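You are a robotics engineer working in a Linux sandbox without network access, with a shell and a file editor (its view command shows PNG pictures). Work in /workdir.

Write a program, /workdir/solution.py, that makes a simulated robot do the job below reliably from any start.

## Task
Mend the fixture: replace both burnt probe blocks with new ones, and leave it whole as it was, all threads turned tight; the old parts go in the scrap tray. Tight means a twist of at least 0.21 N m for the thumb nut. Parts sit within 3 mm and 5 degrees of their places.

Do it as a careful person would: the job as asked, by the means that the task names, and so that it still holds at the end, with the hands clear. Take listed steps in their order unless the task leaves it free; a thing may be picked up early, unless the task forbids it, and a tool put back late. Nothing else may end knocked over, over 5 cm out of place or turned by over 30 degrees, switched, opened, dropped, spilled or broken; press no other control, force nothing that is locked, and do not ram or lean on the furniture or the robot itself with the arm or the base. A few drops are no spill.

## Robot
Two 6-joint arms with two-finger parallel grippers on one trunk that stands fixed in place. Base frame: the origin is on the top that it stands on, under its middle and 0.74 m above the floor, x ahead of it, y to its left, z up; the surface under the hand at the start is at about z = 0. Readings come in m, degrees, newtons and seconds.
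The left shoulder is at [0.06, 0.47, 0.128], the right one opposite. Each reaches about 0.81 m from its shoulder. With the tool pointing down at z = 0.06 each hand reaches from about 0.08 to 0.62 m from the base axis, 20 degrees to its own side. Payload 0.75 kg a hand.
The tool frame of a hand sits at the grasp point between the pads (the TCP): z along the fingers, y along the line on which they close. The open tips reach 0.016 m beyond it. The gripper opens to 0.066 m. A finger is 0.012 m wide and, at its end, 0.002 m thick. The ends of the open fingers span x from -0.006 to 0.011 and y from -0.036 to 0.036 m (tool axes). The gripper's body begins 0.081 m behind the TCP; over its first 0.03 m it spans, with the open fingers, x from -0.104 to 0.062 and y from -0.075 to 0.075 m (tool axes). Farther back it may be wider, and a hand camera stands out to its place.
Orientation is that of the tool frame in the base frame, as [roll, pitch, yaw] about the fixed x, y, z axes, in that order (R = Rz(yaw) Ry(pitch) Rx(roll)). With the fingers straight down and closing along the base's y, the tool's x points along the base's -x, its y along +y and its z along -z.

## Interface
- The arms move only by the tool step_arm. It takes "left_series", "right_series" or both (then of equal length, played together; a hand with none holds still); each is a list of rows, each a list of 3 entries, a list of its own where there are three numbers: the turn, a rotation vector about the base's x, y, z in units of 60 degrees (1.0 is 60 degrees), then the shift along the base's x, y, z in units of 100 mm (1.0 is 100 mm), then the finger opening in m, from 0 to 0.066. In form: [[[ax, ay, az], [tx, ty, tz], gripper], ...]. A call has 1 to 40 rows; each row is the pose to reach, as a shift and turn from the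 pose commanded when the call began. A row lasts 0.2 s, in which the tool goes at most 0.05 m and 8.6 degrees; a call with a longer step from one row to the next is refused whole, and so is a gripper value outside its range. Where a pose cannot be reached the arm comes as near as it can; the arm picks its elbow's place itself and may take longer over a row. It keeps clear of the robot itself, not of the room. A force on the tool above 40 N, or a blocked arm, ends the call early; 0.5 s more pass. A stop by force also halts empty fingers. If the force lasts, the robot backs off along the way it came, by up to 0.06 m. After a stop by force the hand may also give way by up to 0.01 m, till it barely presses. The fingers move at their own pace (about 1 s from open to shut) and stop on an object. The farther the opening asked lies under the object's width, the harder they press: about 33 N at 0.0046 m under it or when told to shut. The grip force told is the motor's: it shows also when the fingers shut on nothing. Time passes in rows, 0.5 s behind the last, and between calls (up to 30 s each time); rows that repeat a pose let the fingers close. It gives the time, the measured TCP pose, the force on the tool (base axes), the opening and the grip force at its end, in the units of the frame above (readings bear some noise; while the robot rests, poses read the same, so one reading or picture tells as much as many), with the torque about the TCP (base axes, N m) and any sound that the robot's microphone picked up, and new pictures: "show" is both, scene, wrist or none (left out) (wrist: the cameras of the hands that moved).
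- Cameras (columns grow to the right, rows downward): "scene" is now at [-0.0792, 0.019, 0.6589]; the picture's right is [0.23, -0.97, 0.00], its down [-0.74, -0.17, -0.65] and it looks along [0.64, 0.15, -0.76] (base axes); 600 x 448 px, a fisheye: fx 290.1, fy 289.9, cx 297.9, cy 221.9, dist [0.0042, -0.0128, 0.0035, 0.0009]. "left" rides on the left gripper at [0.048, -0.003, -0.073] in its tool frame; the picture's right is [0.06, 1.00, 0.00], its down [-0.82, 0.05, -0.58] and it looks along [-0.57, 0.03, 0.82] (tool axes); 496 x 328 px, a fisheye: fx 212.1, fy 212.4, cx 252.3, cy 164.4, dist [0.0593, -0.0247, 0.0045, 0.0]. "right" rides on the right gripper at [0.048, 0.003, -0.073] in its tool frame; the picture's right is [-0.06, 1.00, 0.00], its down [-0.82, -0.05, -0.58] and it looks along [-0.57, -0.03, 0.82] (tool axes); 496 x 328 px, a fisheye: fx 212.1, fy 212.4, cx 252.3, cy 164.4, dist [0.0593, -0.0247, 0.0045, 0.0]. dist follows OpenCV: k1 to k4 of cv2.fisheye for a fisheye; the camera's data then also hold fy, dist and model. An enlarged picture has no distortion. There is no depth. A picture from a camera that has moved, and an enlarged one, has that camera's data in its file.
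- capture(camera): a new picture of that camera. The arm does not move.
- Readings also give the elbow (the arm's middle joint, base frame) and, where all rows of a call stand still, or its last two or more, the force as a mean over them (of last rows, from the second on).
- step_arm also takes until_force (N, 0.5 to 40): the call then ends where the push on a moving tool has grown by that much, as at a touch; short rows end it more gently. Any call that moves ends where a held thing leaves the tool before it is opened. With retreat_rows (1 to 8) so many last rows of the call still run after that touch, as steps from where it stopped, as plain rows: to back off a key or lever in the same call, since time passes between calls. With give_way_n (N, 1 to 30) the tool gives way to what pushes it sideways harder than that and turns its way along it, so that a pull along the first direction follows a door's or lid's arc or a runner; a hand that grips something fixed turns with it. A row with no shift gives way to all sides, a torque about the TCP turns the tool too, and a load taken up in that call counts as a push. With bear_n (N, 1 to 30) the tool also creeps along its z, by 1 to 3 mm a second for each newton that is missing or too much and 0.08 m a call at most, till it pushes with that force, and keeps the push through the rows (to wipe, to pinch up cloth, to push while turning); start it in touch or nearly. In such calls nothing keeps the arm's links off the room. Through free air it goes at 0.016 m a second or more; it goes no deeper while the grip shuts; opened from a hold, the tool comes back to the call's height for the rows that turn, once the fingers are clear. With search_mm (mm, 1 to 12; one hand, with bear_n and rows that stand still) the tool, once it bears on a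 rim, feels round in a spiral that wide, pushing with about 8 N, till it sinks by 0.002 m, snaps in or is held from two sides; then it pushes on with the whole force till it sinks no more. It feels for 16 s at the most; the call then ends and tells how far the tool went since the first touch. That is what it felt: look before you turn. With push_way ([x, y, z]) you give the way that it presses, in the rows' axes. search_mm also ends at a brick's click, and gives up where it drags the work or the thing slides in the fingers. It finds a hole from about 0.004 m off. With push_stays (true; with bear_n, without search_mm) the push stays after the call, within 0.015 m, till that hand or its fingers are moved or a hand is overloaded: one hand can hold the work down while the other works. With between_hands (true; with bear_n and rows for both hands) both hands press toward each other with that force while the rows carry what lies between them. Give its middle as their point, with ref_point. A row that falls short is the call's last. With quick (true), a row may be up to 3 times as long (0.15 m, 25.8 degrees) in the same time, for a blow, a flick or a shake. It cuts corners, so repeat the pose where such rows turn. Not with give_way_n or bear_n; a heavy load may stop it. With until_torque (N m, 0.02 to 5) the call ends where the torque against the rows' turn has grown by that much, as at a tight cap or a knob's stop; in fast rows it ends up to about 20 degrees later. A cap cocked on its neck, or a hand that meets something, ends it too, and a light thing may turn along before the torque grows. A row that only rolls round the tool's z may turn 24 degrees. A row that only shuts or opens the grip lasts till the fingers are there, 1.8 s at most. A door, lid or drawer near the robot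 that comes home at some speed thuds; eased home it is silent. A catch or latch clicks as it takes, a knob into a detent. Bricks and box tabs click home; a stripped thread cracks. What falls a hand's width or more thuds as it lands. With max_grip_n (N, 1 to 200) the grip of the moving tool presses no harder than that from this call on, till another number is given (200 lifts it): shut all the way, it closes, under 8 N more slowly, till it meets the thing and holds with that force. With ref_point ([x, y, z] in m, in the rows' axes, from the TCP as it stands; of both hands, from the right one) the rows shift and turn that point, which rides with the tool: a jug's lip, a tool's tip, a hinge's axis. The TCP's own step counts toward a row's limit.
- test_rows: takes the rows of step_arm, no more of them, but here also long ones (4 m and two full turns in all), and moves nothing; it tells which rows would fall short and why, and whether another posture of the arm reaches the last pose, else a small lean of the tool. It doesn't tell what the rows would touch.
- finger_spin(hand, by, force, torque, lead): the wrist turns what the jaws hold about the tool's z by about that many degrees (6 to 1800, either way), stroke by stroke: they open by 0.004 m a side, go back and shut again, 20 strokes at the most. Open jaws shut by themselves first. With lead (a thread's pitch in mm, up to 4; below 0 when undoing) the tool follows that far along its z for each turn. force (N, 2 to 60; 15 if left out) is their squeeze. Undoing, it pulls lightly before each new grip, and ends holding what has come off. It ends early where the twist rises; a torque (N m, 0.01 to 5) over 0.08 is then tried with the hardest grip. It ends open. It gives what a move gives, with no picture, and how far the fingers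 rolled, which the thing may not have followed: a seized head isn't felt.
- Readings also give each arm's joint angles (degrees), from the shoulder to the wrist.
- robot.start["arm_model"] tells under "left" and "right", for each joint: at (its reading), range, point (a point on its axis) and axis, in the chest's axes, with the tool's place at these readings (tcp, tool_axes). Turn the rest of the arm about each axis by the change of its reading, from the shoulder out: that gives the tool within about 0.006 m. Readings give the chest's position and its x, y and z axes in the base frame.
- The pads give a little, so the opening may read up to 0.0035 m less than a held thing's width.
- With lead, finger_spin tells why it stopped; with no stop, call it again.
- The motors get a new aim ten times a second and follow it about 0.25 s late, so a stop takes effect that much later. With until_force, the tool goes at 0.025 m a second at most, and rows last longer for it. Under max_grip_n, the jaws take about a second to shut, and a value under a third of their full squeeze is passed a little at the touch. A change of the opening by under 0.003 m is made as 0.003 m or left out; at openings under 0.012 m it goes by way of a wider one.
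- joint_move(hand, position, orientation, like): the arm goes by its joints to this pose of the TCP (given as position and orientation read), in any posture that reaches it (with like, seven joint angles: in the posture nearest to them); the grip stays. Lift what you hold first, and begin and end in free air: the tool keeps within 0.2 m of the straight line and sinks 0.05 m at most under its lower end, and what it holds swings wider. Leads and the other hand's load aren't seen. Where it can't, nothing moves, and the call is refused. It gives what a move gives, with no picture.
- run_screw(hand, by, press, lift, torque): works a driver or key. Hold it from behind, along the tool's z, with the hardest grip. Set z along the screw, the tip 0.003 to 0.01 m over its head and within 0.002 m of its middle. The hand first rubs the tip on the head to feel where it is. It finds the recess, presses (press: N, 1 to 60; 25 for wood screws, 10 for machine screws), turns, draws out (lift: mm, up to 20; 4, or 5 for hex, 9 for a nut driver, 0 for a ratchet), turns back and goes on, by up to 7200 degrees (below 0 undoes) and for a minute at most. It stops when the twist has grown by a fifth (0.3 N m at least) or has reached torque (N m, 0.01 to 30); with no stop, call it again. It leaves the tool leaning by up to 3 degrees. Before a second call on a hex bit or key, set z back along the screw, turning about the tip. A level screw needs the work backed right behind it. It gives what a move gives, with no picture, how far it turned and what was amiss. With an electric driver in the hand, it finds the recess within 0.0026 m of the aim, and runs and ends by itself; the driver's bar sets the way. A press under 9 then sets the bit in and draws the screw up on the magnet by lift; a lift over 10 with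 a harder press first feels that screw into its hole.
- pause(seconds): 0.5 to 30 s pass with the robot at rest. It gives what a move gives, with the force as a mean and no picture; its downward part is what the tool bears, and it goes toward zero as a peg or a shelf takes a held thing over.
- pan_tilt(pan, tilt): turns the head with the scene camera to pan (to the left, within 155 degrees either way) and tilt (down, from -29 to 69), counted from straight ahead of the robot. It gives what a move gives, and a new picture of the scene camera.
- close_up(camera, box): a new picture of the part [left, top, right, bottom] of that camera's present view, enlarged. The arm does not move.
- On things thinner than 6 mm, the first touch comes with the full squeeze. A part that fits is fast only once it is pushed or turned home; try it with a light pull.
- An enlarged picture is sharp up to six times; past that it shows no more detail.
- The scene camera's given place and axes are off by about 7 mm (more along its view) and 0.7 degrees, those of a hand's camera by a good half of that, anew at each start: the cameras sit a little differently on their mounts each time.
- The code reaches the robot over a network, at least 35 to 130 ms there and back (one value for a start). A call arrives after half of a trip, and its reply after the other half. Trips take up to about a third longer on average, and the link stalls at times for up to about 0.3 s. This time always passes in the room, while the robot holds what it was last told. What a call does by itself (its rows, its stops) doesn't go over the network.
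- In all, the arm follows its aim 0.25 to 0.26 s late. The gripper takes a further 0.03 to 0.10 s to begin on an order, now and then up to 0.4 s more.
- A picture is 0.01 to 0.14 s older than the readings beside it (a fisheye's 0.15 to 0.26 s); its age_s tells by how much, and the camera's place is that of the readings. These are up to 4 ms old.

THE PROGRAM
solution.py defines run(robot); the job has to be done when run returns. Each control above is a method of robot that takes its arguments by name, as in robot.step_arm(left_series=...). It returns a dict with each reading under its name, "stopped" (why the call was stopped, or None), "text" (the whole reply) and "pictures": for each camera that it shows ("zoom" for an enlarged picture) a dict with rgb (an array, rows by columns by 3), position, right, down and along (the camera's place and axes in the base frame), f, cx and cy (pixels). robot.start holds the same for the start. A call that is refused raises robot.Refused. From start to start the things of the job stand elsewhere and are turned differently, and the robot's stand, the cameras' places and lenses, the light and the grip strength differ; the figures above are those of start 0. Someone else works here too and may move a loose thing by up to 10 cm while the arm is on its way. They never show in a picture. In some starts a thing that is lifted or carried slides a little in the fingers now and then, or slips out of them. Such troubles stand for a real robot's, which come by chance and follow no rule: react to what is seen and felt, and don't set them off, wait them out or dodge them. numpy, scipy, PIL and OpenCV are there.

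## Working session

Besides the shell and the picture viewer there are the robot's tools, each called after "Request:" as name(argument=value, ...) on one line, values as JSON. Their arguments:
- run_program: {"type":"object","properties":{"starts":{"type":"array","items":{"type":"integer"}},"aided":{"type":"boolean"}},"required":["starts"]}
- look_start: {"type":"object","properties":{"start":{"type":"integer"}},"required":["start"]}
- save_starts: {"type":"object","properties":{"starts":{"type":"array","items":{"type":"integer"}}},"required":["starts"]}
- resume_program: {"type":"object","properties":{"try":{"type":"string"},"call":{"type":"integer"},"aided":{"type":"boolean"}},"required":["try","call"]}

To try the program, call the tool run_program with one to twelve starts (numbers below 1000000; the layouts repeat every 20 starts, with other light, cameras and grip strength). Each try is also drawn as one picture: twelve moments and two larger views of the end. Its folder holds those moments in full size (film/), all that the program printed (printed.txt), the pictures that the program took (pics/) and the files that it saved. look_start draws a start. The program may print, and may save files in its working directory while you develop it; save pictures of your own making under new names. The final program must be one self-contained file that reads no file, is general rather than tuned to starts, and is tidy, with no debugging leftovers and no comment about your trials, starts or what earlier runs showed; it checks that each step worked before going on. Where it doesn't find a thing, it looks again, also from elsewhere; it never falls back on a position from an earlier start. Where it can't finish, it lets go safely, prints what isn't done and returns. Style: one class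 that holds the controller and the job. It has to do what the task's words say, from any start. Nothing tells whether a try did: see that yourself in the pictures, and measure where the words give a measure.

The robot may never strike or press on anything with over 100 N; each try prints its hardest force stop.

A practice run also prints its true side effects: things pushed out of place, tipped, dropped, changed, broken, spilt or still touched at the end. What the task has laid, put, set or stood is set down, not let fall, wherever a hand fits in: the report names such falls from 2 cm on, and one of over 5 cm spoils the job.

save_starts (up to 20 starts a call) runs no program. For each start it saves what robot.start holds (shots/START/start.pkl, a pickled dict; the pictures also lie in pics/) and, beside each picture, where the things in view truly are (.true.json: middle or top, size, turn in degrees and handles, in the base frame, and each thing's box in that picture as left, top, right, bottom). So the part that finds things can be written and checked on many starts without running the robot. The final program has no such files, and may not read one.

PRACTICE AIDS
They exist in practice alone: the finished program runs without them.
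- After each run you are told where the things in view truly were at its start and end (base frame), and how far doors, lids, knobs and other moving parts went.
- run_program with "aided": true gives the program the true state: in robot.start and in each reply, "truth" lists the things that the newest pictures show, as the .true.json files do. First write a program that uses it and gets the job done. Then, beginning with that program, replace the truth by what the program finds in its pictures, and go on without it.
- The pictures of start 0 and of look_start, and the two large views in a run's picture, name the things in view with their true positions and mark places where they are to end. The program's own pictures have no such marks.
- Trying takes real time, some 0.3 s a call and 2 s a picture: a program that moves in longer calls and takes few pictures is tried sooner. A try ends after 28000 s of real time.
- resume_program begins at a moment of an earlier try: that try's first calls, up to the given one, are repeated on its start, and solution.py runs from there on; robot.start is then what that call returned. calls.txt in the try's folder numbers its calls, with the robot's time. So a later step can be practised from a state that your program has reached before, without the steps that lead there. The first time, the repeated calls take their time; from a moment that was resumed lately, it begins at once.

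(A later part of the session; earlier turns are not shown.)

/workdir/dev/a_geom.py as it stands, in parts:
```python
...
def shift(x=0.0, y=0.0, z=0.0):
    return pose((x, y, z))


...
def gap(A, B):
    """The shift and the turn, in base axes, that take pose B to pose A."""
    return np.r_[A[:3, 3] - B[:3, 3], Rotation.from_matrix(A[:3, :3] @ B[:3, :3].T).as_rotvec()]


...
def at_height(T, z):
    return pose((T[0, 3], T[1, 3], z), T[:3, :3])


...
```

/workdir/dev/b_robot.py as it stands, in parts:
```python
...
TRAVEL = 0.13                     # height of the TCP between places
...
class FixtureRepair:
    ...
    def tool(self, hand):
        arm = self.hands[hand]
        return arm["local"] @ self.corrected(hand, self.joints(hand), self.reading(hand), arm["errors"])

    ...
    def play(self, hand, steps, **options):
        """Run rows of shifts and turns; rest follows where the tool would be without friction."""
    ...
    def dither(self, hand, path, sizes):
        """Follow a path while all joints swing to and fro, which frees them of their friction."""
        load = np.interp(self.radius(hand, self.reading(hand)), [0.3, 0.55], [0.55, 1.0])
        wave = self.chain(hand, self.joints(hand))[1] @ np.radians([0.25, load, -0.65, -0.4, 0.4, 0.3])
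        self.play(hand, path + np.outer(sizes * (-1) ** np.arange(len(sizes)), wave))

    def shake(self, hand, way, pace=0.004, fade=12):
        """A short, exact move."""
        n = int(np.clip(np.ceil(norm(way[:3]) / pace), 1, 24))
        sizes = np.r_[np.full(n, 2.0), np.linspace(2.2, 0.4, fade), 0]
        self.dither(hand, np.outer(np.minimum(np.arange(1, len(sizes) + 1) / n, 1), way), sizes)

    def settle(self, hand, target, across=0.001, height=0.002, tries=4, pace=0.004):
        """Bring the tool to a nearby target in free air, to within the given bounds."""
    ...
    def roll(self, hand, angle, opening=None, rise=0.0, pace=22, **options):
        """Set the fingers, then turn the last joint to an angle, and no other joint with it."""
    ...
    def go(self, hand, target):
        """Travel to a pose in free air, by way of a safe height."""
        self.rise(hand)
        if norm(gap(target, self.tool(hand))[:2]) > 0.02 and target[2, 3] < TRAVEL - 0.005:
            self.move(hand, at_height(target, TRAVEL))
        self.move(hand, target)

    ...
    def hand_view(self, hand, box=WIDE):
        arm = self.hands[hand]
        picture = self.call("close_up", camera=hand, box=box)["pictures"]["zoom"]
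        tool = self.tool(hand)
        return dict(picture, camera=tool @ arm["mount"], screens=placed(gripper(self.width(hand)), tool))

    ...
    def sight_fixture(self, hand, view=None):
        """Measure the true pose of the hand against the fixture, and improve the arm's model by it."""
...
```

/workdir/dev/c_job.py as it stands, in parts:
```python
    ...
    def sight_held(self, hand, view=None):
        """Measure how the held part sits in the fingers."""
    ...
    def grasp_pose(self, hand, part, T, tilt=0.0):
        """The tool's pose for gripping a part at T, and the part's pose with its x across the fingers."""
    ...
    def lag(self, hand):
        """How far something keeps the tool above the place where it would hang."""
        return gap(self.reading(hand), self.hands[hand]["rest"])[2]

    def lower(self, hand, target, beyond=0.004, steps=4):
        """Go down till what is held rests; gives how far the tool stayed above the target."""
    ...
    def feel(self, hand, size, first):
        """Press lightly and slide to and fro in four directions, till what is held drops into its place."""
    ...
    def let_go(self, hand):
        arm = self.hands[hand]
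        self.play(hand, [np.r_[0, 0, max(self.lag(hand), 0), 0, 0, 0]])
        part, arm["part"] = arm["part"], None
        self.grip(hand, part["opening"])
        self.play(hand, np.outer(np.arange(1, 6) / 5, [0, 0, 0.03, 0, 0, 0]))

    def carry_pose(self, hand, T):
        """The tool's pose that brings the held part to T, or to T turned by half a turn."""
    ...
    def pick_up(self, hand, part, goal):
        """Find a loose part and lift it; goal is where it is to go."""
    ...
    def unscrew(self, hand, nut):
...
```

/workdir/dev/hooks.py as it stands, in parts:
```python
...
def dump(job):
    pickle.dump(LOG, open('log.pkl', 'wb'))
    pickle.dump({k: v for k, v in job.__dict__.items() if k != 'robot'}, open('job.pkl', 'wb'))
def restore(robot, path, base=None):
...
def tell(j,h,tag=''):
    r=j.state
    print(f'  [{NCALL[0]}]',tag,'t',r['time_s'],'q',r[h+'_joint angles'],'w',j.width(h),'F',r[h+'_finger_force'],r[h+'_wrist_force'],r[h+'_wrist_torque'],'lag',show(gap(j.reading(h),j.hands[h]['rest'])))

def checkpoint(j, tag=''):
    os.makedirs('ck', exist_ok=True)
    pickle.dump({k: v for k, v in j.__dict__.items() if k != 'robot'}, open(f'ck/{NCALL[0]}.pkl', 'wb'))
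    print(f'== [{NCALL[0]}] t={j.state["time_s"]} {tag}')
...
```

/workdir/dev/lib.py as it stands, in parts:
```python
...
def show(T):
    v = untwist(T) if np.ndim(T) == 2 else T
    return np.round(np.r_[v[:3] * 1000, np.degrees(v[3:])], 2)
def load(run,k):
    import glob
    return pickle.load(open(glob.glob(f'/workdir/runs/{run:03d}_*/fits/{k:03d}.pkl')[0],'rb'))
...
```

```bash
cd /workdir && cat dev/c_job.py
```

```text
    def survey(self):
        """Map the bare mat, and what is too tall for a hand to pass over."""
        for hand in SIDE:
            self.park(hand)
        view = self.scene_view()
        self.mat = cv2.medianBlur((hue_map(plan_view(view, 0), "green") > 0.4).astype(np.uint8), 5)
        labels = cv2.connectedComponents(1 - self.mat)[1]
        outer = np.r_[labels[0], labels[-1], labels[:, 0], labels[:, -1]]
        self.tall = np.isin(labels, outer[outer > 0]).astype(np.uint8)
        return view

    def free_spot(self, part, hands):
        """A pose on the bare mat, near the fixture, where these hands can handle the part."""
        taken = 1 - self.mat
        mark(taken, self.fixture, rect(0.13, 0.25))
        for other in self.parts:
            if other is not part and other["pose"] is not None:
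                mark(taken, other["pose"], rect(other["size"][0] + 0.01, other["size"][1] + 0.01))
        room = cv2.distanceTransform(1 - taken, cv2.DIST_L2, 5) * CELL
        headroom = cv2.distanceTransform(1 - self.tall, cv2.DIST_L2, 5) * CELL
        radii = [norm(MAP - self.hands[hand]["points"][0, :2], axis=2) for hand in hands]
        far, near = np.max(radii, 0), np.min(radii, 0)
        half = int(max(part["size"][1] / 2 - 0.023, 0) / CELL)
        room = cv2.erode(room, np.ones((1, 2 * half + 1), np.uint8))
        cost = (norm(MAP - self.fixture[:2, 3], axis=2) + 6 * np.maximum(0.06 - room, 0)
                + 4 * np.maximum(0.14 - headroom, 0) + 3 * np.maximum(far - 0.5, 0) + 3 * np.maximum(0.27 - near, 0))
        cost[(room < 0.042) | (headroom < 0.1) | (far > 0.57) | (near < 0.2)] = np.inf
        if np.isinf(cost.min()):
            raise Trouble(f"there is no room for the {part['kind']}")
        return shift(*MAP[np.unravel_index(cost.argmin(), cost.shape)])

    def sight_held(self, hand, view=None):
        """Measure how the held part sits in the fingers."""
        arm = self.hands[hand]
        view = view or self.hand_view(hand)
        tool = view["camera"] @ inv(arm["mount"])
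        solids, prior = arm["part"]["solids"], tool @ arm["grasp"]
        sigma = spread([0.6, 3, 2], [4, 0.7, 8 if arm["part"]["kind"] == "nut" else 2])
        T, share, _ = fit([(view, solids)], prior, sigma, step=0.002)
        if share < 0.7:
            pivot = tool @ shift(0.0037, 0, TIP)
            slides = twists(grid(span(0.012, 0.002), [0], span(0.009, 0.003), [0], np.radians(span(24, 4)), [0]))
            candidates = pivot @ slides @ inv(pivot) @ prior
            best = candidates[outline_scores(view, solids, prior, candidates).argmax()]
            T, share = max((T, share), fit([(view, solids)], best, sigma, step=0.002)[:2], key=lambda f: f[1])
        if share >= 0.55:
            arm["grasp"] = inv(tool) @ T
        return share >= 0.55

    def sight_loose(self, view, part, guess, wide=True):
        """The pose of a part that stands near a guessed pose, or None."""
        solids = part["solids"]
        for reach, step, turn, blur in ((0.018, 0.003, 8, 4.0), (0.003, 0.001, 3, 1.5))[not wide:]:
            nearby = twists(grid(span(reach, step), span(reach, step), [0], [0], [0], np.radians(span(3 * turn, turn))))
            guess = guess @ nearby[outline_scores(view, solids, guess, guess @ nearby, blur).argmax()]
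        T, share, _ = fit([(view, solids)], guess, spread([4, 4, 4], [1.2, 1.2, 8]), reach=8, step=0.002)
        return T if share > 0.68 else None

    def search_view(self, view, part):
        """Look for a loose part where it should be, then wherever its colour shows."""
        size, expected = part["size"], part["pose"]
        area = size[0] * size[1]
        blobs = patches(view, part["hue"], expected[2, 3] + 0.7 * size[2], 0.4 * area, 2 * area + 0.001)
        blobs.sort(key=lambda T: norm(T[:2, 3] - expected[:2, 3]))
        turns = (90, 0) if size[0] > size[1] else (0,)
        others = [p["pose"] for p in self.parts if p is not part and p["kind"] == part["kind"] and p["seen"]]
        for guess in [expected] * part["seen"] + [at_height(T, expected[2, 3]) @ spin(a) for T in blobs[:4] for a in turns]:
            if norm(guess[:2, 3] - expected[:2, 3]) < 0.16:
                T = self.sight_loose(view, part, guess)
                if T is not None and all(P is None or norm(P[:2, 3] - T[:2, 3]) > 0.02 for P in others):
                    return T
        return None

    # -- handling

    def add_part(self, kind, y, T=None):
        part = dict(KINDS[kind], kind=kind, place=shift(0, y, KINDS[kind]["seat"]), fitted=T is None, pose=T, seen=False)
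        self.parts.append(part)
        return part

    def tilt(self, hand, part, *poses):
        """How far the tool has to lean to reach a block at these poses."""
        far = max(self.radius(hand, T) for T in poses)
        return np.interp(far, [0.53, 0.61], [0, 17]) if "block" in part["kind"] else 0.0

    def grasp_pose(self, hand, part, T, tilt=0.0):
        """The tool's pose for gripping a part at T, and the part's pose with its x across the fingers."""
        prefer = -90 * SIDE[hand]
        if part["kind"] == "nut":
            prefer = np.degrees(np.arctan2(*(T[:2, 3] - self.hands[hand]["points"][0, :2])[::-1]))
        turn = prefer + wrap(heading(T) + 90 - prefer, part["period"])
        tips = pose(apply(T, (0, 0, part["hold"]))) @ spin(turn) @ twist([0, 0, 0, 0, -np.radians(tilt), 0])
        return tips @ shift(0 if part["kind"] == "nut" else 0.0037, 0, TIP) @ DOWN

    def holds(self, hand, part):
        return -0.006 < self.width(hand) - part["size"][0] < 0.003 and self.state[hand + "_finger_force"] > 8

    def take_hold(self, hand, part, T):
        """Note that the fingers hold the part, which was at T."""
        tool = self.tool(hand)
        T = T @ spin(wrap(heading(tool @ DOWN) - 90 - heading(T), part["period"]))
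        T = T @ spin(heading(tool @ DOWN) - 90 - heading(T))
        grasp = inv(tool) @ T
        grasp[1, 3] = 0
        self.hands[hand].update(part=part, grasp=grasp)
        part.update(fitted=False, pose=None, seen=False)

    def clasp(self, hand, part, T):
        self.grip(hand, 0.0)
        if not self.holds(hand, part):
            raise Trouble(f"the fingers missed the {part['kind']}")
        self.take_hold(hand, part, T)

    def lag(self, hand):
        """How far something keeps the tool above the place where it would hang."""
        return gap(self.reading(hand), self.hands[hand]["rest"])[2]

    def lower(self, hand, target, beyond=0.004, steps=4):
        """Go down till what is held rests; gives how far the tool stayed above the target."""
        way = self.way_to(hand, shift(z=-beyond) @ target)
        for _ in range(steps):
            self.shake(hand, way, 0.002)
            if self.lag(hand) > 0.0035:
                break
            way = np.r_[0, 0, -0.004, 0, 0, 0]
        return gap(self.tool(hand), target)[2]

    def feel(self, hand, size, first):
        """Press lightly and slide to and fro in four directions, till what is held drops into its place."""
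        k = np.arange(1, 37)
        angle = np.radians(first + 45 * ((k - 1) // 8))
        swing = size * np.sin(k * np.pi / 4) * (k <= 32)
        path = np.zeros((36, 6))
        path[:, :3] = np.c_[swing * np.cos(angle), swing * np.sin(angle), np.full(36, self.lag(hand) - 0.005)]
        self.dither(hand, path, np.r_[np.full(30, 2.0), np.linspace(2, 0, 6)])

    def let_go(self, hand):
        arm = self.hands[hand]
        self.play(hand, [np.r_[0, 0, max(self.lag(hand), 0), 0, 0, 0]])
        part, arm["part"] = arm["part"], None
        self.grip(hand, part["opening"])
        self.play(hand, np.outer(np.arange(1, 6) / 5, [0, 0, 0.03, 0, 0, 0]))

    def carry_pose(self, hand, T):
        """The tool's pose that brings the held part to T, or to T turned by half a turn."""
        arm = self.hands[hand]
        turn = wrap(-90 * SIDE[hand] - 90 - heading(T))
        if arm["part"]["kind"] == "nut":
            turn = heading(self.tool(hand) @ arm["grasp"]) - heading(T)
        else:
            turn -= wrap(turn, 180)
        return T @ spin(turn) @ inv(arm["grasp"])

    def set_down(self, hand, T):
        """Stand the held part at T."""
        arm = self.hands[hand]
        part = arm["part"]
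        if part["kind"] == "nut":
            self.rise(hand)
            self.roll(hand, 0)
        self.go(hand, shift(z=0.045) @ self.carry_pose(hand, T))
        self.sight_held(hand)
        target = self.carry_pose(hand, T)
        self.settle(hand, shift(z=0.008) @ target, 0.003, 0.003, pace=0.008)
        print("   rest", self.lower(hand, target))
        part.update(pose=at_height(self.tool(hand) @ arm["grasp"], T[2, 3]), seen=True)
        self.let_go(hand)

    def pick_up(self, hand, part, goal):
        """Find a loose part and lift it; goal is where it is to go."""
        arm = self.hands[hand]
        arm["opening"] = 0.066
        tilt = self.tilt(hand, part, part["pose"], goal)
        self.go(hand, at_height(self.grasp_pose(hand, part, part["pose"], tilt), 0.11))
        T = self.search_view(self.hand_view(hand), part)
        if T is None:
            raise Trouble(f"the {part['kind']} isn't in sight")
        part.update(pose=T, seen=True)
        arm["opening"] = part["opening"]
        above = shift(z=part["size"][2] - part["hold"] + 0.008)
        self.move(hand, shift(z=0.015) @ above @ self.grasp_pose(hand, part, T, tilt))
        self.settle(hand, above @ self.grasp_pose(hand, part, T, tilt), 0.002, 0.003, pace=0.008)
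        T = self.sight_loose(self.hand_view(hand), part, T, False)
        if T is None:
            raise Trouble(f"the {part['kind']} isn't where it was")
        print("   loose", part["kind"], show(T))
        self.settle(hand, self.grasp_pose(hand, part, T, tilt), 0.0007, 0.0012)
        self.clasp(hand, part, T)
        self.play(hand, np.outer(np.arange(1, 9) / 8, [0, 0, 0.04, 0, 0, 0]))
        self.sight_held(hand)
        print("   grasp", show(inv(self.grasp_pose(hand, part, np.eye(4), tilt)) ), show(arm["grasp"]))

    def reach_seat(self, hand, part, G):
        """Bring the open fingers round a part that is on the fixture."""
        self.hands[hand]["opening"] = part["opening"]
        self.go(hand, at_height(G, 0.115))
        self.sight_fixture(hand)
        self.settle(hand, shift(z=part["size"][2] - part["hold"] + 0.006) @ G, 0.0015, 0.003, pace=0.008)
        if not self.sight_fixture(hand):
            raise Trouble("the fixture can't be made out")
        self.settle(hand, G, 0.0007, 0.0012)

    def take_off(self, hand, part):
        """Lift a plate or a block off the fixture."""
        seat = self.fixture @ part["place"]
        self.reach_seat(hand, part, self.grasp_pose(hand, part, seat, self.tilt(hand, part, seat)))
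        self.clasp(hand, part, seat)
        self.play(hand, np.outer(np.arange(1, 17) / 16, [0, 0, part["entry"] + 0.017 - part["seat"], 0, 0, 0]))
        tell(self, hand, "lifted")

    def put_on(self, hand, part):
        """Lower the held plate or block into its place."""
        arm = self.hands[hand]
        seat = self.fixture @ part["place"]
        aside = shift(0.07 * ("plate" in part["kind"]), -0.03 * SIDE[hand] * ("plate" in part["kind"]))
        self.go(hand, at_height(aside @ self.carry_pose(hand, seat), TRAVEL))
        view = self.hand_view(hand)
        self.sight_held(hand, view)
        self.sight_fixture(hand, view)
        above = shift(z=part["entry"] + 0.005 - part["seat"])
        self.move(hand, shift(z=0.015) @ above @ self.carry_pose(hand, seat))
        self.settle(hand, above @ self.carry_pose(hand, seat), 0.0015, 0.003)
        view = self.hand_view(hand)
        self.sight_held(hand, view)
        if "block" in part["kind"]:
            self.sight_fixture(hand, view)
        target = self.carry_pose(hand, seat)
        self.settle(hand, above @ target, 0.0004, 0.002)
        for attempt in range(6):
            left = self.lower(hand, target, 0.005, 2)
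            tell(self, hand, f"lowered {left * 1000:.1f} {show(gap(self.tool(hand), target))}")
            if left < 0.002:
                break
            self.play(hand, [np.r_[0, 0, self.lag(hand), 0, 0, 0]])
            self.settle(hand, shift(z=left + 0.003) @ target, 0.0004, 0.002, 2)
        self.let_go(hand)
        part.update(fitted=True)
        self.hand_view(hand)

    def unscrew(self, hand, nut):
        low, high = -168, 162
        seat = self.fixture @ nut["place"]
        G = self.grasp_pose(hand, nut, seat)
        self.reach_seat(hand, nut, G)
        self.learn_sag(hand, high)
        self.settle(hand, pose(G[:3, 3]) @ spin(heading(self.tool(hand) @ DOWN)) @ DOWN, 0.0007, 0.0012)
        risen = 0.0
        for stroke in range(30):
            self.roll(hand, high, nut["opening"], np.clip(G[2, 3] + risen - self.tool(hand)[2, 3], -0.001, 0.001))
            self.roll(hand, low, 0.0, PITCH * (high - low) / 360)
            risen += PITCH * (high - low) / 360
            if risen > 0.006:
                z = self.tool(hand)[2, 3]
                self.shake(hand, np.r_[0, 0, 0.007, 0, 0, 0])
                lifted = self.tool(hand)[2, 3] - z
                print("   pull", risen, lifted, self.tool(hand)[2, 3] - G[2, 3])
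                if lifted > 0.004:
                    self.take_hold(hand, nut, shift(z=risen + lifted) @ seat)
                    return
                self.play(hand, [np.r_[0, 0, -0.007, 0, 0, 0]])
        raise Trouble("a nut doesn't come off")
```

```bash
cd /workdir && cat dev/hooks.py dev/build.py dev/x1.py dev/x7.py dev/lib.py dev/mont.py
```

```text
# ---- dev hooks
import pickle, time, os
np.set_printoptions(precision=2, suppress=True, linewidth=170)
LOG = []
def show(T):
    v = untwist(T) if np.ndim(T) == 2 else T
    return np.round(np.r_[v[:3] * 1000, np.degrees(v[3:])], 2)
_fit = fit
NCALL = [0, 0]
def fit(sights, prior, sigma, start=None, reach=12, step=0.003):
    T, share, info = _fit(sights, prior, sigma, start, reach, step)
    NCALL[1] += 1
    import sys
    who = sys._getframe(1).f_code.co_name
    print(f'   [{NCALL[0]}] fit#{NCALL[1]} {who} share {share:.2f} d', show(inv(prior) @ T))
    os.makedirs('fits', exist_ok=True)
    for k, (view, solids) in enumerate(sights):
        im = cv2.resize(view['rgb'], None, fx=1.5, fy=1.5, interpolation=cv2.INTER_CUBIC)
        P, uv, n, o, hues = visible_edges(view, solids, T, step)
        if len(P):
            d, sc = seek_edges(view, uv, n, o, hues, 2.5)
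            for p, dd, s in zip(uv, d, sc):
                col = (0, 255, 0) if abs(dd) < .6 and s > .08 else (255, 255, 0) if abs(dd) < 1.3 and s > .08 else (255, 0, 0)
                cv2.circle(im, tuple(int(v) for v in np.round(((p + .5) * 1.5 - .5) * 16)), 16, col, -1, cv2.LINE_AA, 4)
        cv2.imwrite(f'fits/{NCALL[1]:03d}_{k}.jpg', im[..., ::-1])
    pickle.dump((sights, prior, sigma, start, reach, step), open(f'fits/{NCALL[1]:03d}.pkl', 'wb'))
    return T, share, info
_call = FixtureRepair.call
def call(self, control, **k):
    r = _call(self, control, **k)
    NCALL[0] += 1
    self.ncall = NCALL[0]
    LOG.append((control, k, {a: b for a, b in r.items() if a != 'pictures'}))
    if r.get('stopped'): print(f'   [{NCALL[0]}] STOPPED', control, r['stopped'])
    std = ('left_', 'right_', 'chest', 'head pan', 'time_s', 'left joints', 'right joints')
    extra = [l for l in r['text'].split('\n') if not l.startswith(std) and 'times; it has' not in l]
    if extra and control != 'capture': print(f'   [{NCALL[0]}] {control}:', ' | '.join(extra)[:400])
    return r
FixtureRepair.call = call
_shake = FixtureRepair.shake
def _wrap_settle(f):
    def g(self, hand, target, *a, **k):
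        n0 = NCALL[0]
        ok = f(self, hand, target, *a, **k)
        print(f'   [{NCALL[0]}] t={self.state["time_s"]} settle {hand} n={NCALL[0]-n0} ok={ok} miss', show(gap(self.tool(hand), target)))
        return ok
    return g
FixtureRepair.settle = _wrap_settle(FixtureRepair.settle)
def dump(job):
    pickle.dump(LOG, open('log.pkl', 'wb'))
    pickle.dump({k: v for k, v in job.__dict__.items() if k != 'robot'}, open('job.pkl', 'wb'))
def restore(robot, path, base=None):
    job = FixtureRepair.__new__(FixtureRepair)
    job.__dict__.update(pickle.load(open('/workdir/runs/' + path, 'rb')))
    job.robot = robot
    job.state = robot.start
    NCALL[0] = getattr(job, 'ncall', 0) if base is None else base
    for p in job.parts: p.update(KINDS[p['kind']])
    return job

def tell(j,h,tag=''):
    r=j.state
    print(f'  [{NCALL[0]}]',tag,'t',r['time_s'],'q',r[h+'_joint angles'],'w',j.width(h),'F',r[h+'_finger_force'],r[h+'_wrist_force'],r[h+'_wrist_torque'],'lag',show(gap(j.reading(h),j.hands[h]['rest'])))

def checkpoint(j, tag=''):
    os.makedirs('ck', exist_ok=True)
    pickle.dump({k: v for k, v in j.__dict__.items() if k != 'robot'}, open(f'ck/{NCALL[0]}.pkl', 'wb'))
    print(f'== [{NCALL[0]}] t={j.state["time_s"]} {tag}')
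def _ck(name):
    f = getattr(FixtureRepair, name, None)
    if f is None: return
    def g(self, *a, **k):
        r = f(self, *a, **k)
        checkpoint(self, f'{name} {[x["kind"] if isinstance(x, dict) else x for x in a if isinstance(x, (str, dict))]} -> {r if np.ndim(r) == 0 else ""}')
        return r
    setattr(FixtureRepair, name, g)
for _n in ('unscrew', 'set_down', 'take_off', 'calibrate_arm', 'pick_up', 'put_on', 'screw_on', 'reach_seat'): _ck(_n)
import sys
s=open('/workdir/dev/a_geom.py').read()+open('/workdir/dev/b_robot.py').read()+open('/workdir/dev/c_job.py').read()
if len(sys.argv)>1:
    s+=open('/workdir/dev/hooks.py').read()+'\n'+open('/workdir/dev/'+sys.argv[1]).read()
open('/workdir/solution.py','w').write(s)
compile(s,'solution.py','exec')
def run(robot):
    j=FixtureRepair(robot)
    try:
        nuts=[j.add_part('nut',y) for y in STUDS]; nest=j.add_part('nest plate',0); guide=j.add_part('guide plate',0)
        for h in SIDE:
            j.park(h); m=j.hands[h]['mount']; print(h,j.calibrate_camera(h),show(j.hands[h]['mount']))
        print(j.find_fixture(),show(j.fixture),show(j.head))
        h='right'
        print(j.calibrate_arm(h),np.degrees(j.hands[h]['errors'][:6]),j.hands[h]['errors'][6:]*1000,show(j.hands[h]['local']))
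        nut=nuts[0]; G=j.grasp_pose(h,nut,j.fixture@nut['place'],90)
        j.grip(h,.046)
        j.move(h,shift(z=.025)@G); j.settle(h,shift(z=.018)@G); j.sight_fixture(h)
        j.settle(h,G,.0005,.001); j.sight_fixture(h); print('at',show(gap(j.tool(h),G)))
        j.settle(h,G,.0005,.001)
        for i in range(4):
            r=j.call('finger_spin',hand=h,by=-720,lead=-1.25,force=20,torque=1.0)
            print(r['text']); j.hands[h]['rest']=j.reading(h)
            j.sight_fixture(h); print('at',show(gap(j.tool(h),G)))
            if j.width(h)<.033: break
    finally: dump(j)
def run(robot):
    j=restore(robot,'017_start17/job.pkl'); h='right'; arm=j.hands[h]
    try:
        nest=j.parts[2]; seat=j.fixture@nest['place']@shift(-.0004,-.0002)
        above=shift(z=.028)
        for bias in ((1.2,0,0),(-1.2,0,0),(0,1.2,0),(0,-1.2,0),(0,0,1.),(.9,.9,-.5),(-1.5,-1,0),(1.5,-1,0),(1.2,0,0),(0,1.2,0)):
            target=j.carry_pose(h,seat@shift(bias[0]/1000,bias[1]/1000)@spin(bias[2]))
            j.settle(h,above@target,.0005,.002)
            print('bias',bias)
            for k in range(9):
                left=gap(j.tool(h),target)[2]
                if left<.005: break
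                if j.lag(h)>.0035: j.feel(h,.003,22*k); tag='feel'
                else: j.shake(h,np.r_[0,0,j.lag(h)-min(left+.005,.009),0,0,0],.002,6); tag='down'
                print('   ',tag,show(gap(j.tool(h),j.carry_pose(h,seat))),'lag %.1f'%(j.lag(h)*1000))
            j.play(h,np.outer(np.arange(1,17)/16,j.way_to(h,shift(z=.012)@above@j.carry_pose(h,seat))))
            j.sight_held(h); print('grasp',show(j.grasp_pose(h,nest,np.eye(4))@arm['grasp']))
    finally: dump(j)
import pickle,sys
exec(open('/workdir/dev/a_geom.py').read())
np.set_printoptions(precision=2, suppress=True, linewidth=170)
def show(T):
    v = untwist(T) if np.ndim(T) == 2 else T
    return np.round(np.r_[v[:3] * 1000, np.degrees(v[3:])], 2)
def load(run,k):
    import glob
    return pickle.load(open(glob.glob(f'/workdir/runs/{run:03d}_*/fits/{k:03d}.pkl')[0],'rb'))
def rectify(view,T,origin,u,v,ur,vr,px=0.0001,gridmm=2):
    U,V=np.meshgrid(np.arange(*ur,px),np.arange(*vr,px))
    P=np.array(origin)+U[...,None]*u+V[...,None]*v
    uv=project(view,apply(inv(view['camera'])@T,P)).astype(np.float32)
    im=cv2.remap(view['rgb'],uv[...,0],uv[...,1],cv2.INTER_CUBIC).copy()
    for a in np.arange(np.ceil(ur[0]*1000/gridmm)*gridmm,ur[1]*1000,gridmm):
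        x=int((a/1000-ur[0])/px); cv2.line(im,(x,0),(x,14 if a%10==0 else 6),(255,0,0),1)
        if a%10==0: cv2.putText(im,'%d'%a,(x+2,24),0,.4,(255,0,0))
    for a in np.arange(np.ceil(vr[0]*1000/gridmm)*gridmm,vr[1]*1000,gridmm):
        y=int((a/1000-vr[0])/px); cv2.line(im,(0,y),(14 if a%10==0 else 6,y),(255,0,0),1)
        if a%10==0: cv2.putText(im,'%d'%a,(16,y+4),0,.4,(255,0,0))
    return im
def overlay(view,solids,T,step=.002,scale=1.5):
    im=cv2.resize(view['rgb'],None,fx=scale,fy=scale,interpolation=cv2.INTER_CUBIC)
    P,uv,n,o,hues=visible_edges(view,solids,T,step)
    d,sc=seek_edges(view,uv,n,o,hues,2.5)
    for p,dd,s in zip(uv,d,sc):
        col=(0,255,0) if abs(dd)<.6 and s>.08 else (255,255,0) if abs(dd)<1.3 and s>.08 else (255,0,0)
        cv2.circle(im,tuple(int(v) for v in np.round(((p+.5)*scale-.5)*16)),16,col,-1,cv2.LINE_AA,4)
    return im
def save(ims,cols=3,name='/tmp/m.jpg'):
    h=max(i.shape[0] for i in ims); w=max(i.shape[1] for i in ims)
    M=np.zeros((h*((len(ims)+cols-1)//cols),w*min(cols,len(ims)),3),np.uint8)
    for k,i in enumerate(ims): M[k//cols*h:k//cols*h+i.shape[0],k%cols*w:k%cols*w+i.shape[1]]=i
    cv2.imwrite(name,M[...,::-1],[1,88])
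import sys, numpy as np
from PIL import Image, ImageDraw
def mont(files,out,cols=3,w=600):
    ims=[Image.open(f).convert('RGB') for f in files]
    ims=[im.resize((w,int(im.height*w/im.width)),Image.LANCZOS) for im in ims]
    rows=[ims[i:i+cols] for i in range(0,len(ims),cols)]
    H=sum(max(i.height for i in r) for r in rows)
    M=Image.new('RGB',(w*min(cols,len(ims)),H)); y=0;k=0
    for r in rows:
        for j,im in enumerate(r):
            M.paste(im,(j*w,y)); ImageDraw.Draw(M).text((j*w+3,y+3),files[k].split('/')[-1],fill=(255,255,0));k+=1
        y+=max(i.height for i in r)
    M.save(out)
if __name__=='__main__':
    mont(sys.argv[4:],sys.argv[1],int(sys.argv[2]),int(sys.argv[3]))
```

View /workdir/start0/pics/000_scene.png

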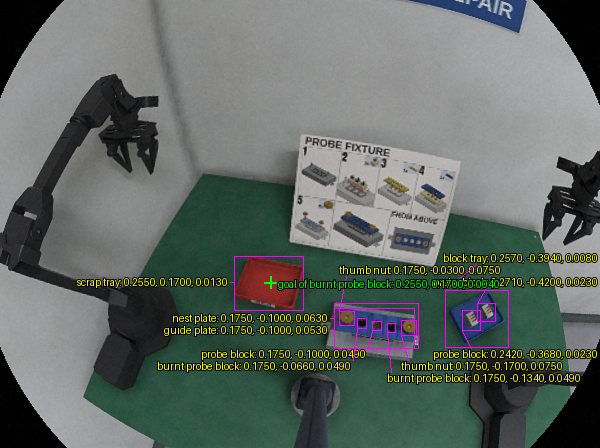

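```bash
cd /workdir && ls runs/018_start17 runs/018_start17/film; cat dev/x3.py dev/x4.py dev/x5.py dev/x6.py; cat shots/17/*.true.json 2>/dev/null | head -50; ls shots/17 shots/17/pics; nproc
```

```text
runs/018_start17:
calls.txt
film
film.png
fits
job.pkl
log.pkl
pics
printed.txt
solution.py

runs/018_start17/film:
00_920s.png
01_975s.png
02_1027s.png
03_1084s.png
04_1142s.png
05_1204s.png
06_1268s.png
07_1338s.png
08_1416s.png
09_1497s.png
10_1583s.png
11_1615s.png
def look(j,h,nut,G):
    v=j.hand_view(h); t0=j.tool(h); nut['fitted']=False
    j.sight_fixture(h,v); nut['fitted']=True
    v=dict(v,camera=j.tool(h)@inv(t0)@v['camera'],screens=placed(gripper(j.width(h)),j.tool(h)))
    P=j.fixture@nut['place']
    c=np.array([P@shift(z=z)@spin(a) for z in np.arange(-.001,.006,.001) for a in range(0,30,5)])
    best=c[outline_scores(v,nut['solids'],P,c,1.5).argmax()]
    T,s,_=fit([(v,nut['solids'])],best,spread([.5,.5,3],[.5,.5,10]),reach=6,step=.001)
    nut['place']=shift(0,-.07,T[2,3])@spin(heading(inv(j.fixture)@T))
    print('nut',show(inv(j.fixture)@T),'tool',(j.tool(h)[:3,3]-G[:3,3])*1000,lean(j.tool(h)))
def run(robot):
    j=restore(robot,'008_start17/job.pkl'); j.state=robot.start; h='right'; arm=j.hands[h]
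    for a in j.hands.values(): a['sag']=np.zeros(3)
    try:
        nut=j.parts[0]; G=j.grasp_pose(h,nut,j.fixture@nut['place'],90)
        arm['rest']=j.reading(h)
        j.learn_sag(h,-50); print('sag',np.degrees(arm['sag'])); tell(j,h)
        j.learn_sag(h,130); print('sag',np.degrees(arm['sag'])); tell(j,h)
        G=pose(G[:3,3])@spin(heading(j.tool(h)@DOWN))@DOWN
        j.settle(h,G); look(j,h,nut,G)
        for i in range(10):
            j.roll(h,162,.042); tell(j,h,'back')
            if i%2==1: look(j,h,nut,G)
            j.roll(h,-168,0.,rise=.00115); tell(j,h,'undo'); nut['place']=shift(z=.00115)@nut['place']@spin(330)
            if i>=2:
                z0=j.tool(h)[2,3]
                j.shake(h,np.r_[0,0,.006,0,0,0]); tell(j,h,'pull'); dz=j.tool(h)[2,3]-z0; print('   dz',dz*1000)
                if dz>.004: break
                j.play(h,np.array([[0,0,-.006,0,0,0]]))
        j.rise(h); j.hand_view(h); tell(j,h)
    finally: dump(j)
def savemap(j,name,spots=()):
    im=np.dstack([j.tall*200,j.mat*120,j.mat*0]).astype(np.uint8)
    for p in j.parts:
        if p['pose'] is not None: im[mark(np.zeros_like(j.mat),p['pose'],rect(*p['size'][:2]))>0]=255
    cv2.imwrite(name,im[::-1,::-1,::-1])
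def run(robot):
    j=restore(robot,'013_start17/job.pkl'); h='right'; arm=j.hands[h]
    try:
        n1,n2,nest,guide=j.parts
        for p in (nest,guide):
            if p is guide: print(j.take_off(h,p)); j.sight_held(h)
            S=j.free_spot(p,[h]); print('spot',show(S)); j.set_down(h,S); j.hand_view(h)
        savemap(j,'map.png')
        for x,y,z,t in ((0,-.07,.13,90),(0,-.03,.095,90),(-.05,0,.11,0),(0,.03,.1,90)):
            j.go(h,j.fixture@shift(x,y,z)@spin(t)@DOWN); j.sight_fixture(h)
    finally: dump(j)
def run(robot):
    j=restore(robot,'011_start17/ck/161.pkl'); h='right'; arm=j.hands[h]
    try:
        n1,n2,nest,guide=j.parts
        P=j.fixture@nest['place']; G=j.grasp_pose(h,nest,P)
        j.play(h,np.zeros((2,6)))
        for i in range(4):
            if i: j.settle(h,G)
            if not j.clasp(h,nest,P): break
            j.sight_held(h); print('grasp',show(j.grasp_pose(h,nest,np.eye(4))@arm['grasp']))
            for dz in (.012,-.008,.008,-.008,.026 if i==3 else .008):
                ok=j.shake(h,np.r_[0,0,dz,0,0,0]); tell(j,h,'z %.4f'%j.tool(h)[2,3])
                if not ok: break
            if ok:
                j.sight_held(h); print('grasp',show(j.grasp_pose(h,nest,np.eye(4))@arm['grasp']))
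                if i<3: j.lower(h,G)
            if i<3: j.let_go(h)
    finally: dump(j)
def run(robot):
    j=restore(robot,'015_start17/job.pkl'); h='right'; arm=j.hands[h]
    try:
        n1,n2,nest,guide,b1,b2,mid,new=j.parts; P=new['pose']; j.parts.pop()
        for b in (b2,b1):
            new=j.add_part('block',b['place'][1,3],P)
            j.pick_up(h,new,j.fixture@new['place']); j.put_on(h,new)
        for p in (guide,nest):
            j.pick_up(h,p,j.fixture@p['place']); j.put_on(h,p)
        j.pick_up(h,n1,j.fixture)
    finally: dump(j)
shots/17:
pics
start.pkl

shots/17/pics:
000_left.json
000_left.png
000_left.true.json
000_right.json
000_right.png
000_right.true.json
000_scene.json
000_scene.png
000_scene.true.json
2
```

```bash
cd /workdir && python3 - <<'E'
import sys; sys.path.insert(0,'dev')
from lib import *
d=pickle.load(open('runs/018_start17/job.pkl','rb'))
for p in d['parts']: print(p['kind'],p['fitted'],show(p['place']),None if p['pose'] is None else show(p['pose']))
print(show(d['fixture']))
for h,a in d['hands'].items(): print(h,np.degrees(a['errors'][:6]),a['errors'][6:]*1000,len(a['sightings']),np.degrees(a['sag']),show(a['rest']))
import glob
for r in (8,9,10):
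    f=glob.glob(f'runs/{r:03d}_*/printed.txt')[0]
    print(r); print(''.join([l for l in open(f) if 'undo' in l or 'back' in l][:8]))
E
```

```text
nut False [  0. -70.  67.   0.   0.   0.] [367.05 -96.96   0.     0.41  -0.52   0.08]
nut False [ 0. 70. 67.  0.  0.  0.] [197.19 178.43   0.    -0.62  -0.39  -0.07]
nest plate False [ 0.  0. 57.  0.  0.  0.] None
guide plate True [ 0.  0. 49.  0.  0.  0.] None
burnt block False [  0. -34.  30.   0.   0.   0.] [ 312.06  296.25    4.      0.93   -0.78 -179.9 ]
burnt block False [ 0. 34. 30.  0.  0.  0.] [ 311.67  236.1     4.      0.87   -0.54 -179.87]
block True [ 0.  0. 30.  0.  0.  0.] None
block True [ 0. 34. 30.  0.  0.  0.] None
block True [  0. -34.  30.   0.   0.   0.] None
[232.91  -3.92   0.     0.     0.     0.57]
left [-1.42 -0.44 -0.02  3.49 -1.31 -0.93] [ 0.64 -2.61  0.36] 9 [ 0.7  -1.12  0.  ] [ 235.26  451.45  238.42   -0.09 -178.91   -5.74]
right [ 2.41  0.75 -0.47 -6.54  0.06 -1.19] [ 7.84 -0.78  1.89] 33 [0.38 0.8  0.  ] [ 225.32   -3.72  117.63 -115.94  126.63   22.24]
8

9
  [7] back t 121.0 q [65.2, 17.2, 0.0, 93.0, 5.9, 69.5, 162.3] w 0.0418 F 0.0 [0.8, 1.0, -0.3] [0.04, 0.07, -0.01] lag [ 1.1  -0.5   0.2  -0.14 -0.2  -0.16]
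  [8] undo t 125.4 q [65.5, 17.6, 0.0, 92.3, 5.6, 70.5, -167.1] w 0.027 F 33.6 [2.2, 3.6, 1.2] [-0.18, 0.08, -0.04] lag [ 0.6   0.1   0.15 -0.87 -0.25 -0.58]
  [9] back t 129.4 q [65.2, 17.5, 0.0, 92.5, 6.0, 69.8, 160.9] w 0.042 F 0.0 [2.5, 4.5, -0.6] [-0.04, 0.06, 0.03] lag [ 2.    1.   -0.55 -0.14 -0.16  0.05]
  [11] undo t 133.9 q [65.4, 17.7, 0.0, 91.9, 5.5, 70.0, -166.6] w 0.027 F 32.8 [4.3, 10.0, -0.3] [0.09, 0.15, -0.02] lag [ 2.6   2.8  -0.6  -0.33 -0.55 -0.99]
  [12] back t 138.0 q [65.2, 17.6, 0.0, 92.5, 5.8, 69.9, 160.8] w 0.042 F 0.2 [2.2, 5.3, -0.4] [-0.06, 0.01, 0.05] lag [ 2.    0.5  -2.7  -0.48 -0.21 -0.06]
  [13] undo t 142.1 q [65.4, 17.8, 0.0, 91.9, 5.6, 70.0, -166.7] w 0.027 F 33.2 [3.1, 7.9, -0.3] [0.1, 0.1, -0.04] lag [ 2.9   2.9  -2.45 -0.28 -0.47 -1.09]
  [16] back t 150.6 q [65.3, 17.6, 0.0, 92.5, 5.8, 69.9, 161.7] w 0.042 F 0.0 [2.5, 5.5, -0.7] [0.0, -0.04, 0.0] lag [ 1.9   0.4  -3.75 -0.5  -0.23  0.04]
  [18] undo t 155.2 q [65.3, 17.5, 0.0, 91.9, 5.6, 70.9, -167.3] w 0.0289 F 33.5 [2.5, 3.7, -0.5] [-0.1, -0.01, 0.02] lag [ 1.5   0.4  -1.3  -0.81 -0.17 -0.48]

10
  [35] undo t 237.8 q [68.3, 19.7, 0.0, 91.1, -3.7, 71.1, -175.5] w 0.0272 F 33.2 [-0.1, 2.6, 0.3] [-0.08, 0.04, -0.04] lag [ -0.5    0.7   -1.09   0.94   0.71 -16.47]
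  [37] undo t 240.7 q [68.5, 19.7, 0.0, 91.1, -4.0, 71.0, -175.4] w 0.0272 F 33.8 [-1.1, 4.6, 0.0] [-0.3, 0.08, -0.02] lag [ -0.2    0.3   -3.33   1.63   1.12 -31.54]
  [39] undo t 243.3 q [68.7, 19.7, 0.0, 91.1, -4.6, 71.0, -175.4] w 0.0272 F 33.5 [1.6, 3.0, -0.1] [-0.41, 0.22, 0.0] lag [ -0.1   -0.5   -5.18   2.66   1.48 -47.2 ]
  [41] undo t 245.9 q [69.1, 19.7, 0.0, 91.1, -5.3, 71.0, -175.4] w 0.0272 F 32.9 [2.5, 0.0, 0.0] [0.16, -0.04, -0.04] lag [ -0.2   -0.2   -6.73   4.1    1.96 -62.95]
  [43] undo t 248.6 q [69.3, 19.7, 0.0, 91.1, -5.8, 70.8, -175.2] w 0.0272 F 33.7 [3.3, -0.2, 0.4] [-0.21, 0.11, 0.01] lag [  0.2   -0.9   -9.07   5.18   2.41 -78.49]
  [47] undo t 255.5 q [69.4, 19.7, 0.0, 91.2, -6.0, 70.7, -175.3] w 0.027 F 33.3 [5.7, -4.0, -0.7] [-0.04, 0.33, -0.02] lag [  0.    -0.9  -12.42   6.33   3.39 -94.03]
  [51] undo t 262.6 q [69.6, 19.8, 0.0, 91.3, -6.5, 70.6, -175.7] w 0.027 F 33.3 [5.5, -4.2, 3.5] [0.02, 0.48, -0.03] lag [   0.     -0.9   -15.06    7.72    4.3  -109.74]
  [55] undo t 270.0 q [69.8, 19.8, 0.0, 91.5, -7.0, 70.4, -175.4] w 0.027 F 33.2 [7.2, -5.7, 2.9] [0.16, 0.25, 0.01] lag [   0.     -0.6   -17.41    9.26    5.25 -125.13]
```

```bash
cd /workdir && python3 - <<'E'
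import re
s=open('dev/c_job.py').read()
a=s.index('    def feel('); b=s.index('    def let_go(')
s=s[:a]+'''    def feel(self, hand, size, first, turn):
        """Press lightly and slide to and fro in four directions, till what is held drops into its place."""
        k = np.arange(1, 37)
        angle = np.radians(first + 45 * ((k - 1) // 8))
        swing = size * np.sin(k * np.pi / 4) * (k <= 32)
        path = np.zeros((36, 6))
        path[:, :3] = np.c_[swing * np.cos(angle), swing * np.sin(angle), np.full(36, self.lag(hand) - 0.005)]
        path[:, 5] = np.radians(turn) * np.sin(k * np.pi / 16) * (k <= 32)
        self.dither(hand, path, np.r_[np.full(30, 2.0), np.linspace(2, 0, 6)])

    def insert(self, hand, target, size=0.003):
        """Work the held part down to the target; gives how far it stayed above it."""
        felt = 0
        for _ in range(10):
            left = gap(self.tool(hand), target)[2]
            if self.lag(hand) < 0.0035:
                self.shake(hand, np.r_[0, 0, self.lag(hand) - np.clip(left + 0.005, 0.005, 0.009), 0, 0, 0], 0.002, 6)
            elif left < 0.0035 or felt == 3:
                break
            else:
                self.feel(hand, size, 22 * felt, (0, 1.3, -1.3)[felt])
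                felt += 1
            tell(self, hand, f"insert {felt} {show(gap(self.tool(hand), target))}")
        return gap(self.tool(hand), target)[2]

'''+s[b:]
a=s.index('    def put_on('); b=s.index('    def unscrew(')
s=s[:a]+'''    def hover(self, hand, part):
        """Hold the part just over its place; gives the tool's pose for the part at home."""
        seat = self.fixture @ part["place"]
        above = shift(z=part["entry"] + 0.005 - part["seat"])
        self.settle(hand, shift(z=0.004) @ above @ self.carry_pose(hand, seat), 0.002, 0.003, pace=0.008)
        view = self.hand_view(hand)
        self.sight_held(hand, view)
        self.sight_fixture(hand, view)
        target = self.carry_pose(hand, seat)
        self.settle(hand, above @ target, 0.0004, 0.002)
        return target

    def put_on(self, hand, part):
        """Lower the held plate or block into its place."""
        seat = self.fixture @ part["place"]
        self.go(hand, at_height(self.carry_pose(hand, seat), TRAVEL))
        self.sight_held(hand)
        for _ in range(3):
            if self.insert(hand, self.hover(hand, part)) < 0.0035:
                break
        self.let_go(hand)
        part.update(fitted=True)

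'''+s[b:]
open('dev/c_job.py','w').write(s)
E
cat > dev/x8.py <<'E'
def run(robot):
    j=restore(robot,'018_start17/job.pkl'); h='right'; arm=j.hands[h]
    try:
        n1,n2,nest,guide=j.parts[:4]
        j.put_on(h,nest)
        j.sight_fixture(h)
        j.pick_up(h,n1,j.fixture)
        seat=j.fixture@n1['place']
        j.go(h,at_height(j.grasp_pose(h,n1,seat),TRAVEL))
        target=j.hover(h,n1)
        checkpoint(j,'hover')
        print(j.lower(h,shift(z=.008)@target)); tell(j,h)
        j.hand_view(h)
    finally: dump(j)
E
python3 dev/build.py x8.py; tail -2 runs/018_start17/calls.txt
```

```text
581 1614.9 s step_arm
582 1615.0 s close_up
```

Request:
resume_program(try="018_start17", call=582)

```text
start 17: the program ran to its end; ended at 1718 s after 44 calls; force stops 0; side effects: pf nut is still touched; picture: runs/019_start17/film.png
truly, at the start (base frame, m): probe block middle [0.194, -0.25, 0.023], turned -117.0 degrees; probe block middle [0.225, 0.0, 0.049], turned -90.0 degrees; probe block middle [0.167, -0.303, 0.023], turned -117.0 degrees; guide plate middle [0.225, 0.0, 0.053], turned -90.0 degrees; nest plate middle [0.225, 0.0, 0.063], turned -90.0 degrees; thumb nut middle [0.225, 0.07, 0.075], turned -90.0 degrees; thumb nut middle [0.225, -0.07, 0.075], turned -90.0 degrees; burnt probe block middle [0.225, 0.034, 0.049], turned -90.0 degrees; burnt probe block middle [0.225, -0.034, 0.049], turned -90.0 degrees; scrap tray inside top [0.305, 0.27, 0.004], turned -90.0 degrees; leaflet middle [0.515, 0.081, 0.133], turned -92.0 degrees; scrap tray middle [0.305, 0.27, 0.013], turned -90.0 degrees; block tray middle [0.18, -0.277, 0.008], turned -117.0 degrees
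truly, at the end (base frame, m): probe block middle [0.225, 0.034, 0.049], turned -90.0 degrees; probe block middle [0.225, 0.0, 0.049], turned -90.0 degrees; probe block middle [0.225, -0.034, 0.049], turned -90.0 degrees; guide plate middle [0.225, 0.0, 0.053], turned -90.0 degrees; nest plate middle [0.225, -0.001, 0.063], turned -90.0 degrees; thumb nut middle [0.189, 0.186, 0.008], turned -155.0 degrees; thumb nut middle [0.225, -0.07, 0.082], turned 105.0 degrees; burnt probe block middle [0.304, 0.241, 0.023], turned -90.0 degrees; burnt probe block middle [0.302, 0.303, 0.023], turned -91.0 degrees; scrap tray inside top [0.305, 0.27, 0.004], turned -90.0 degrees; block tray middle [0.18, -0.277, 0.008], turned -117.0 degrees; scrap tray middle [0.305, 0.27, 0.013], turned -90.0 degrees; leaflet middle [0.515, 0.081, 0.133], turned -92.0 degrees
7 -0.01]
   [586] t=1622.0 settle right n=1 ok=True miss [-0.65 -0.97  1.56 -0.01  0.34 -0.26]
   [587] fit#2 sight_held share 0.94 d [-0.02  0.02  0.01 -0.01 -0.04  0.03]
   [587] fit#3 sight_fixture share 0.00 d [0. 0. 0. 0. 0. 0.]
   [587] fit#4 sight_fixture share 0.00 d [ 0.  0.  0.  0.  0. -0.]
   [591] t=1636.2 settle right n=4 ok=True miss [ 0.4  -0.45  0.37 -0.08  0.06  0.29]
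  [592] insert 0 [-0.32  1.09 21.15  0.35 -0.01  0.35] t 1639.2 q [66.3, 22.2, 0.0, 85.8, 11.9, 60.5, -23.6] w 0.0534 F 33.7 [-0.4, -1.5, -1.2] [0.08, -0.06, -0.05] lag [-0.3   1.5   1.8   0.39 -0.14 -0.12]
  [593] insert 0 [-0.56 -0.62 12.13  0.15  0.24  0.53] t 1642.0 q [66.2, 22.7, 0.0, 86.7, 12.2, 59.4, -24.0] w 0.0534 F 32.9 [1.2, 2.9, -1.3] [-0.19, 0.0, 0.03] lag [-0.4  -0.1  -0.    0.21  0.08 -0.08]
  [594] insert 0 [-0.58  0.36  4.71  0.49  0.28  0.41] t 1645.1 q [66.2, 23.2, 0.0, 87.6, 12.4, 57.8, -24.2] w 0.0534 F 32.9 [0.5, -0.4, -1.7] [0.17, -0.03, -0.08] lag [ 0.1   0.8   1.6   0.51  0.04 -0.38]
  [595] insert 0 [-0.31  0.58  0.24  0.78  0.21  0.59] t 1648.1 q [66.2, 23.4, 0.0, 88.1, 12.6, 56.7, -24.6] w 0.0534 F 33.1 [0.8, 1.0, 0.2] [0.03, -0.02, -0.05] lag [ 0.5   1.    4.5   0.8  -0.08 -0.3 ]
== [598] t=1651.6 put_on ['right', 'nest plate'] -> None
   [599] fit#5 sight_fixture share 0.98 d [-0.06 -0.21 -0.1   0.08 -0.46  0.09]
   [603] fit#6 sight_loose share 1.00 d [-0.18  0.16 -2.82  0.01 -0.04  3.95]
   [606] t=1665.7 settle right n=2 ok=True miss [ 0.7  -0.23  0.34  0.02 -0.21 -0.11]
   [607] fit#7 sight_loose share 0.89 d [-0.35 -0.2   0.56 -0.03  0.05 -0.7 ]
   loose nut [367.45 -97.05  -2.26   0.34  -0.54   9.33]
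   [611] t=1680.4 settle right n=4 ok=True miss [-0.12 -1.05 -0.34 -0.19  0.07  0.06]
   [614] fit#8 sight_held share 0.94 d [ 0.09 -0.21  0.54 -0.35  0.05  0.15]
   grasp [  -0.     -0.     21.    127.28 -127.28    0.  ] [  -0.6    -0.09   20.28 -126.84  127.18   -0.42]
== [614] t=1684.1 pick_up ['right', 'nut'] -> None
   [618] t=1695.2 settle right n=2 ok=True miss [ 0.1   0.05 -1.21 -0.21  0.01 -0.02]
   [619] fit#9 sight_held share 0.92 d [-0.05 -0.07 -0.11 -0.49  0.08  0.03]
   [619] fit#10 sight_fixture share 0.94 d [-0.23  0.17 -0.11  0.02 -0.08 -0.01]
   [623] t=1709.2 settle right n=4 ok=True miss [ 0.73 -0.07 -0.45 -0.04 -0.04 -0.05]
== [623] t=1709.2 hover
-0.0007891299278236785
  [625]  t 1717.5 q [65.3, 16.1, 0.0, 94.4, 5.9, 67.8, 8.8] w 0.0291 F 33.2 [-0.2, -3.1, 2.4] [0.09, -0.11, 0.05] lag [ 0.72  0.54  7.35  0.96 -0.5  -0.26]
```

```bash
cd /workdir && tail -3 runs/019_start17/calls.txt
cat > dev/x9.py <<'E'
def run(robot):
    j=restore(robot,'019_start17/job.pkl'); h='right'; arm=j.hands[h]
    try:
        n1,n2,nest,guide=j.parts[:4]
        seat=j.fixture@n1['place']; G=j.grasp_pose(h,n1,seat)
        def st(tag): tell(j,h,tag+' z %.2f'%((j.tool(h)[2,3]-G[2,3])*1000))
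        j.play(h,[np.r_[0,0,j.lag(h)-.003,0,0,0]]); st('eased')
        arm['part']=None
        j.roll(h,162,rise=-.0005); st('first')
        for i in range(8):
            j.roll(h,-168,.044); st('back')
            r=j.roll(h,162,0.,rise=-.00115,until_torque=0.12); st('on'); print(r['text'].split('\n')[-3:])
            checkpoint(j,'stroke')
            if r['stopped']: break
        j.hand_view(h)
    finally: dump(j)
E
python3 dev/build.py x9.py
```

```text
624 1713.8 s step_arm
625 1717.5 s step_arm
626 1717.6 s close_up
```

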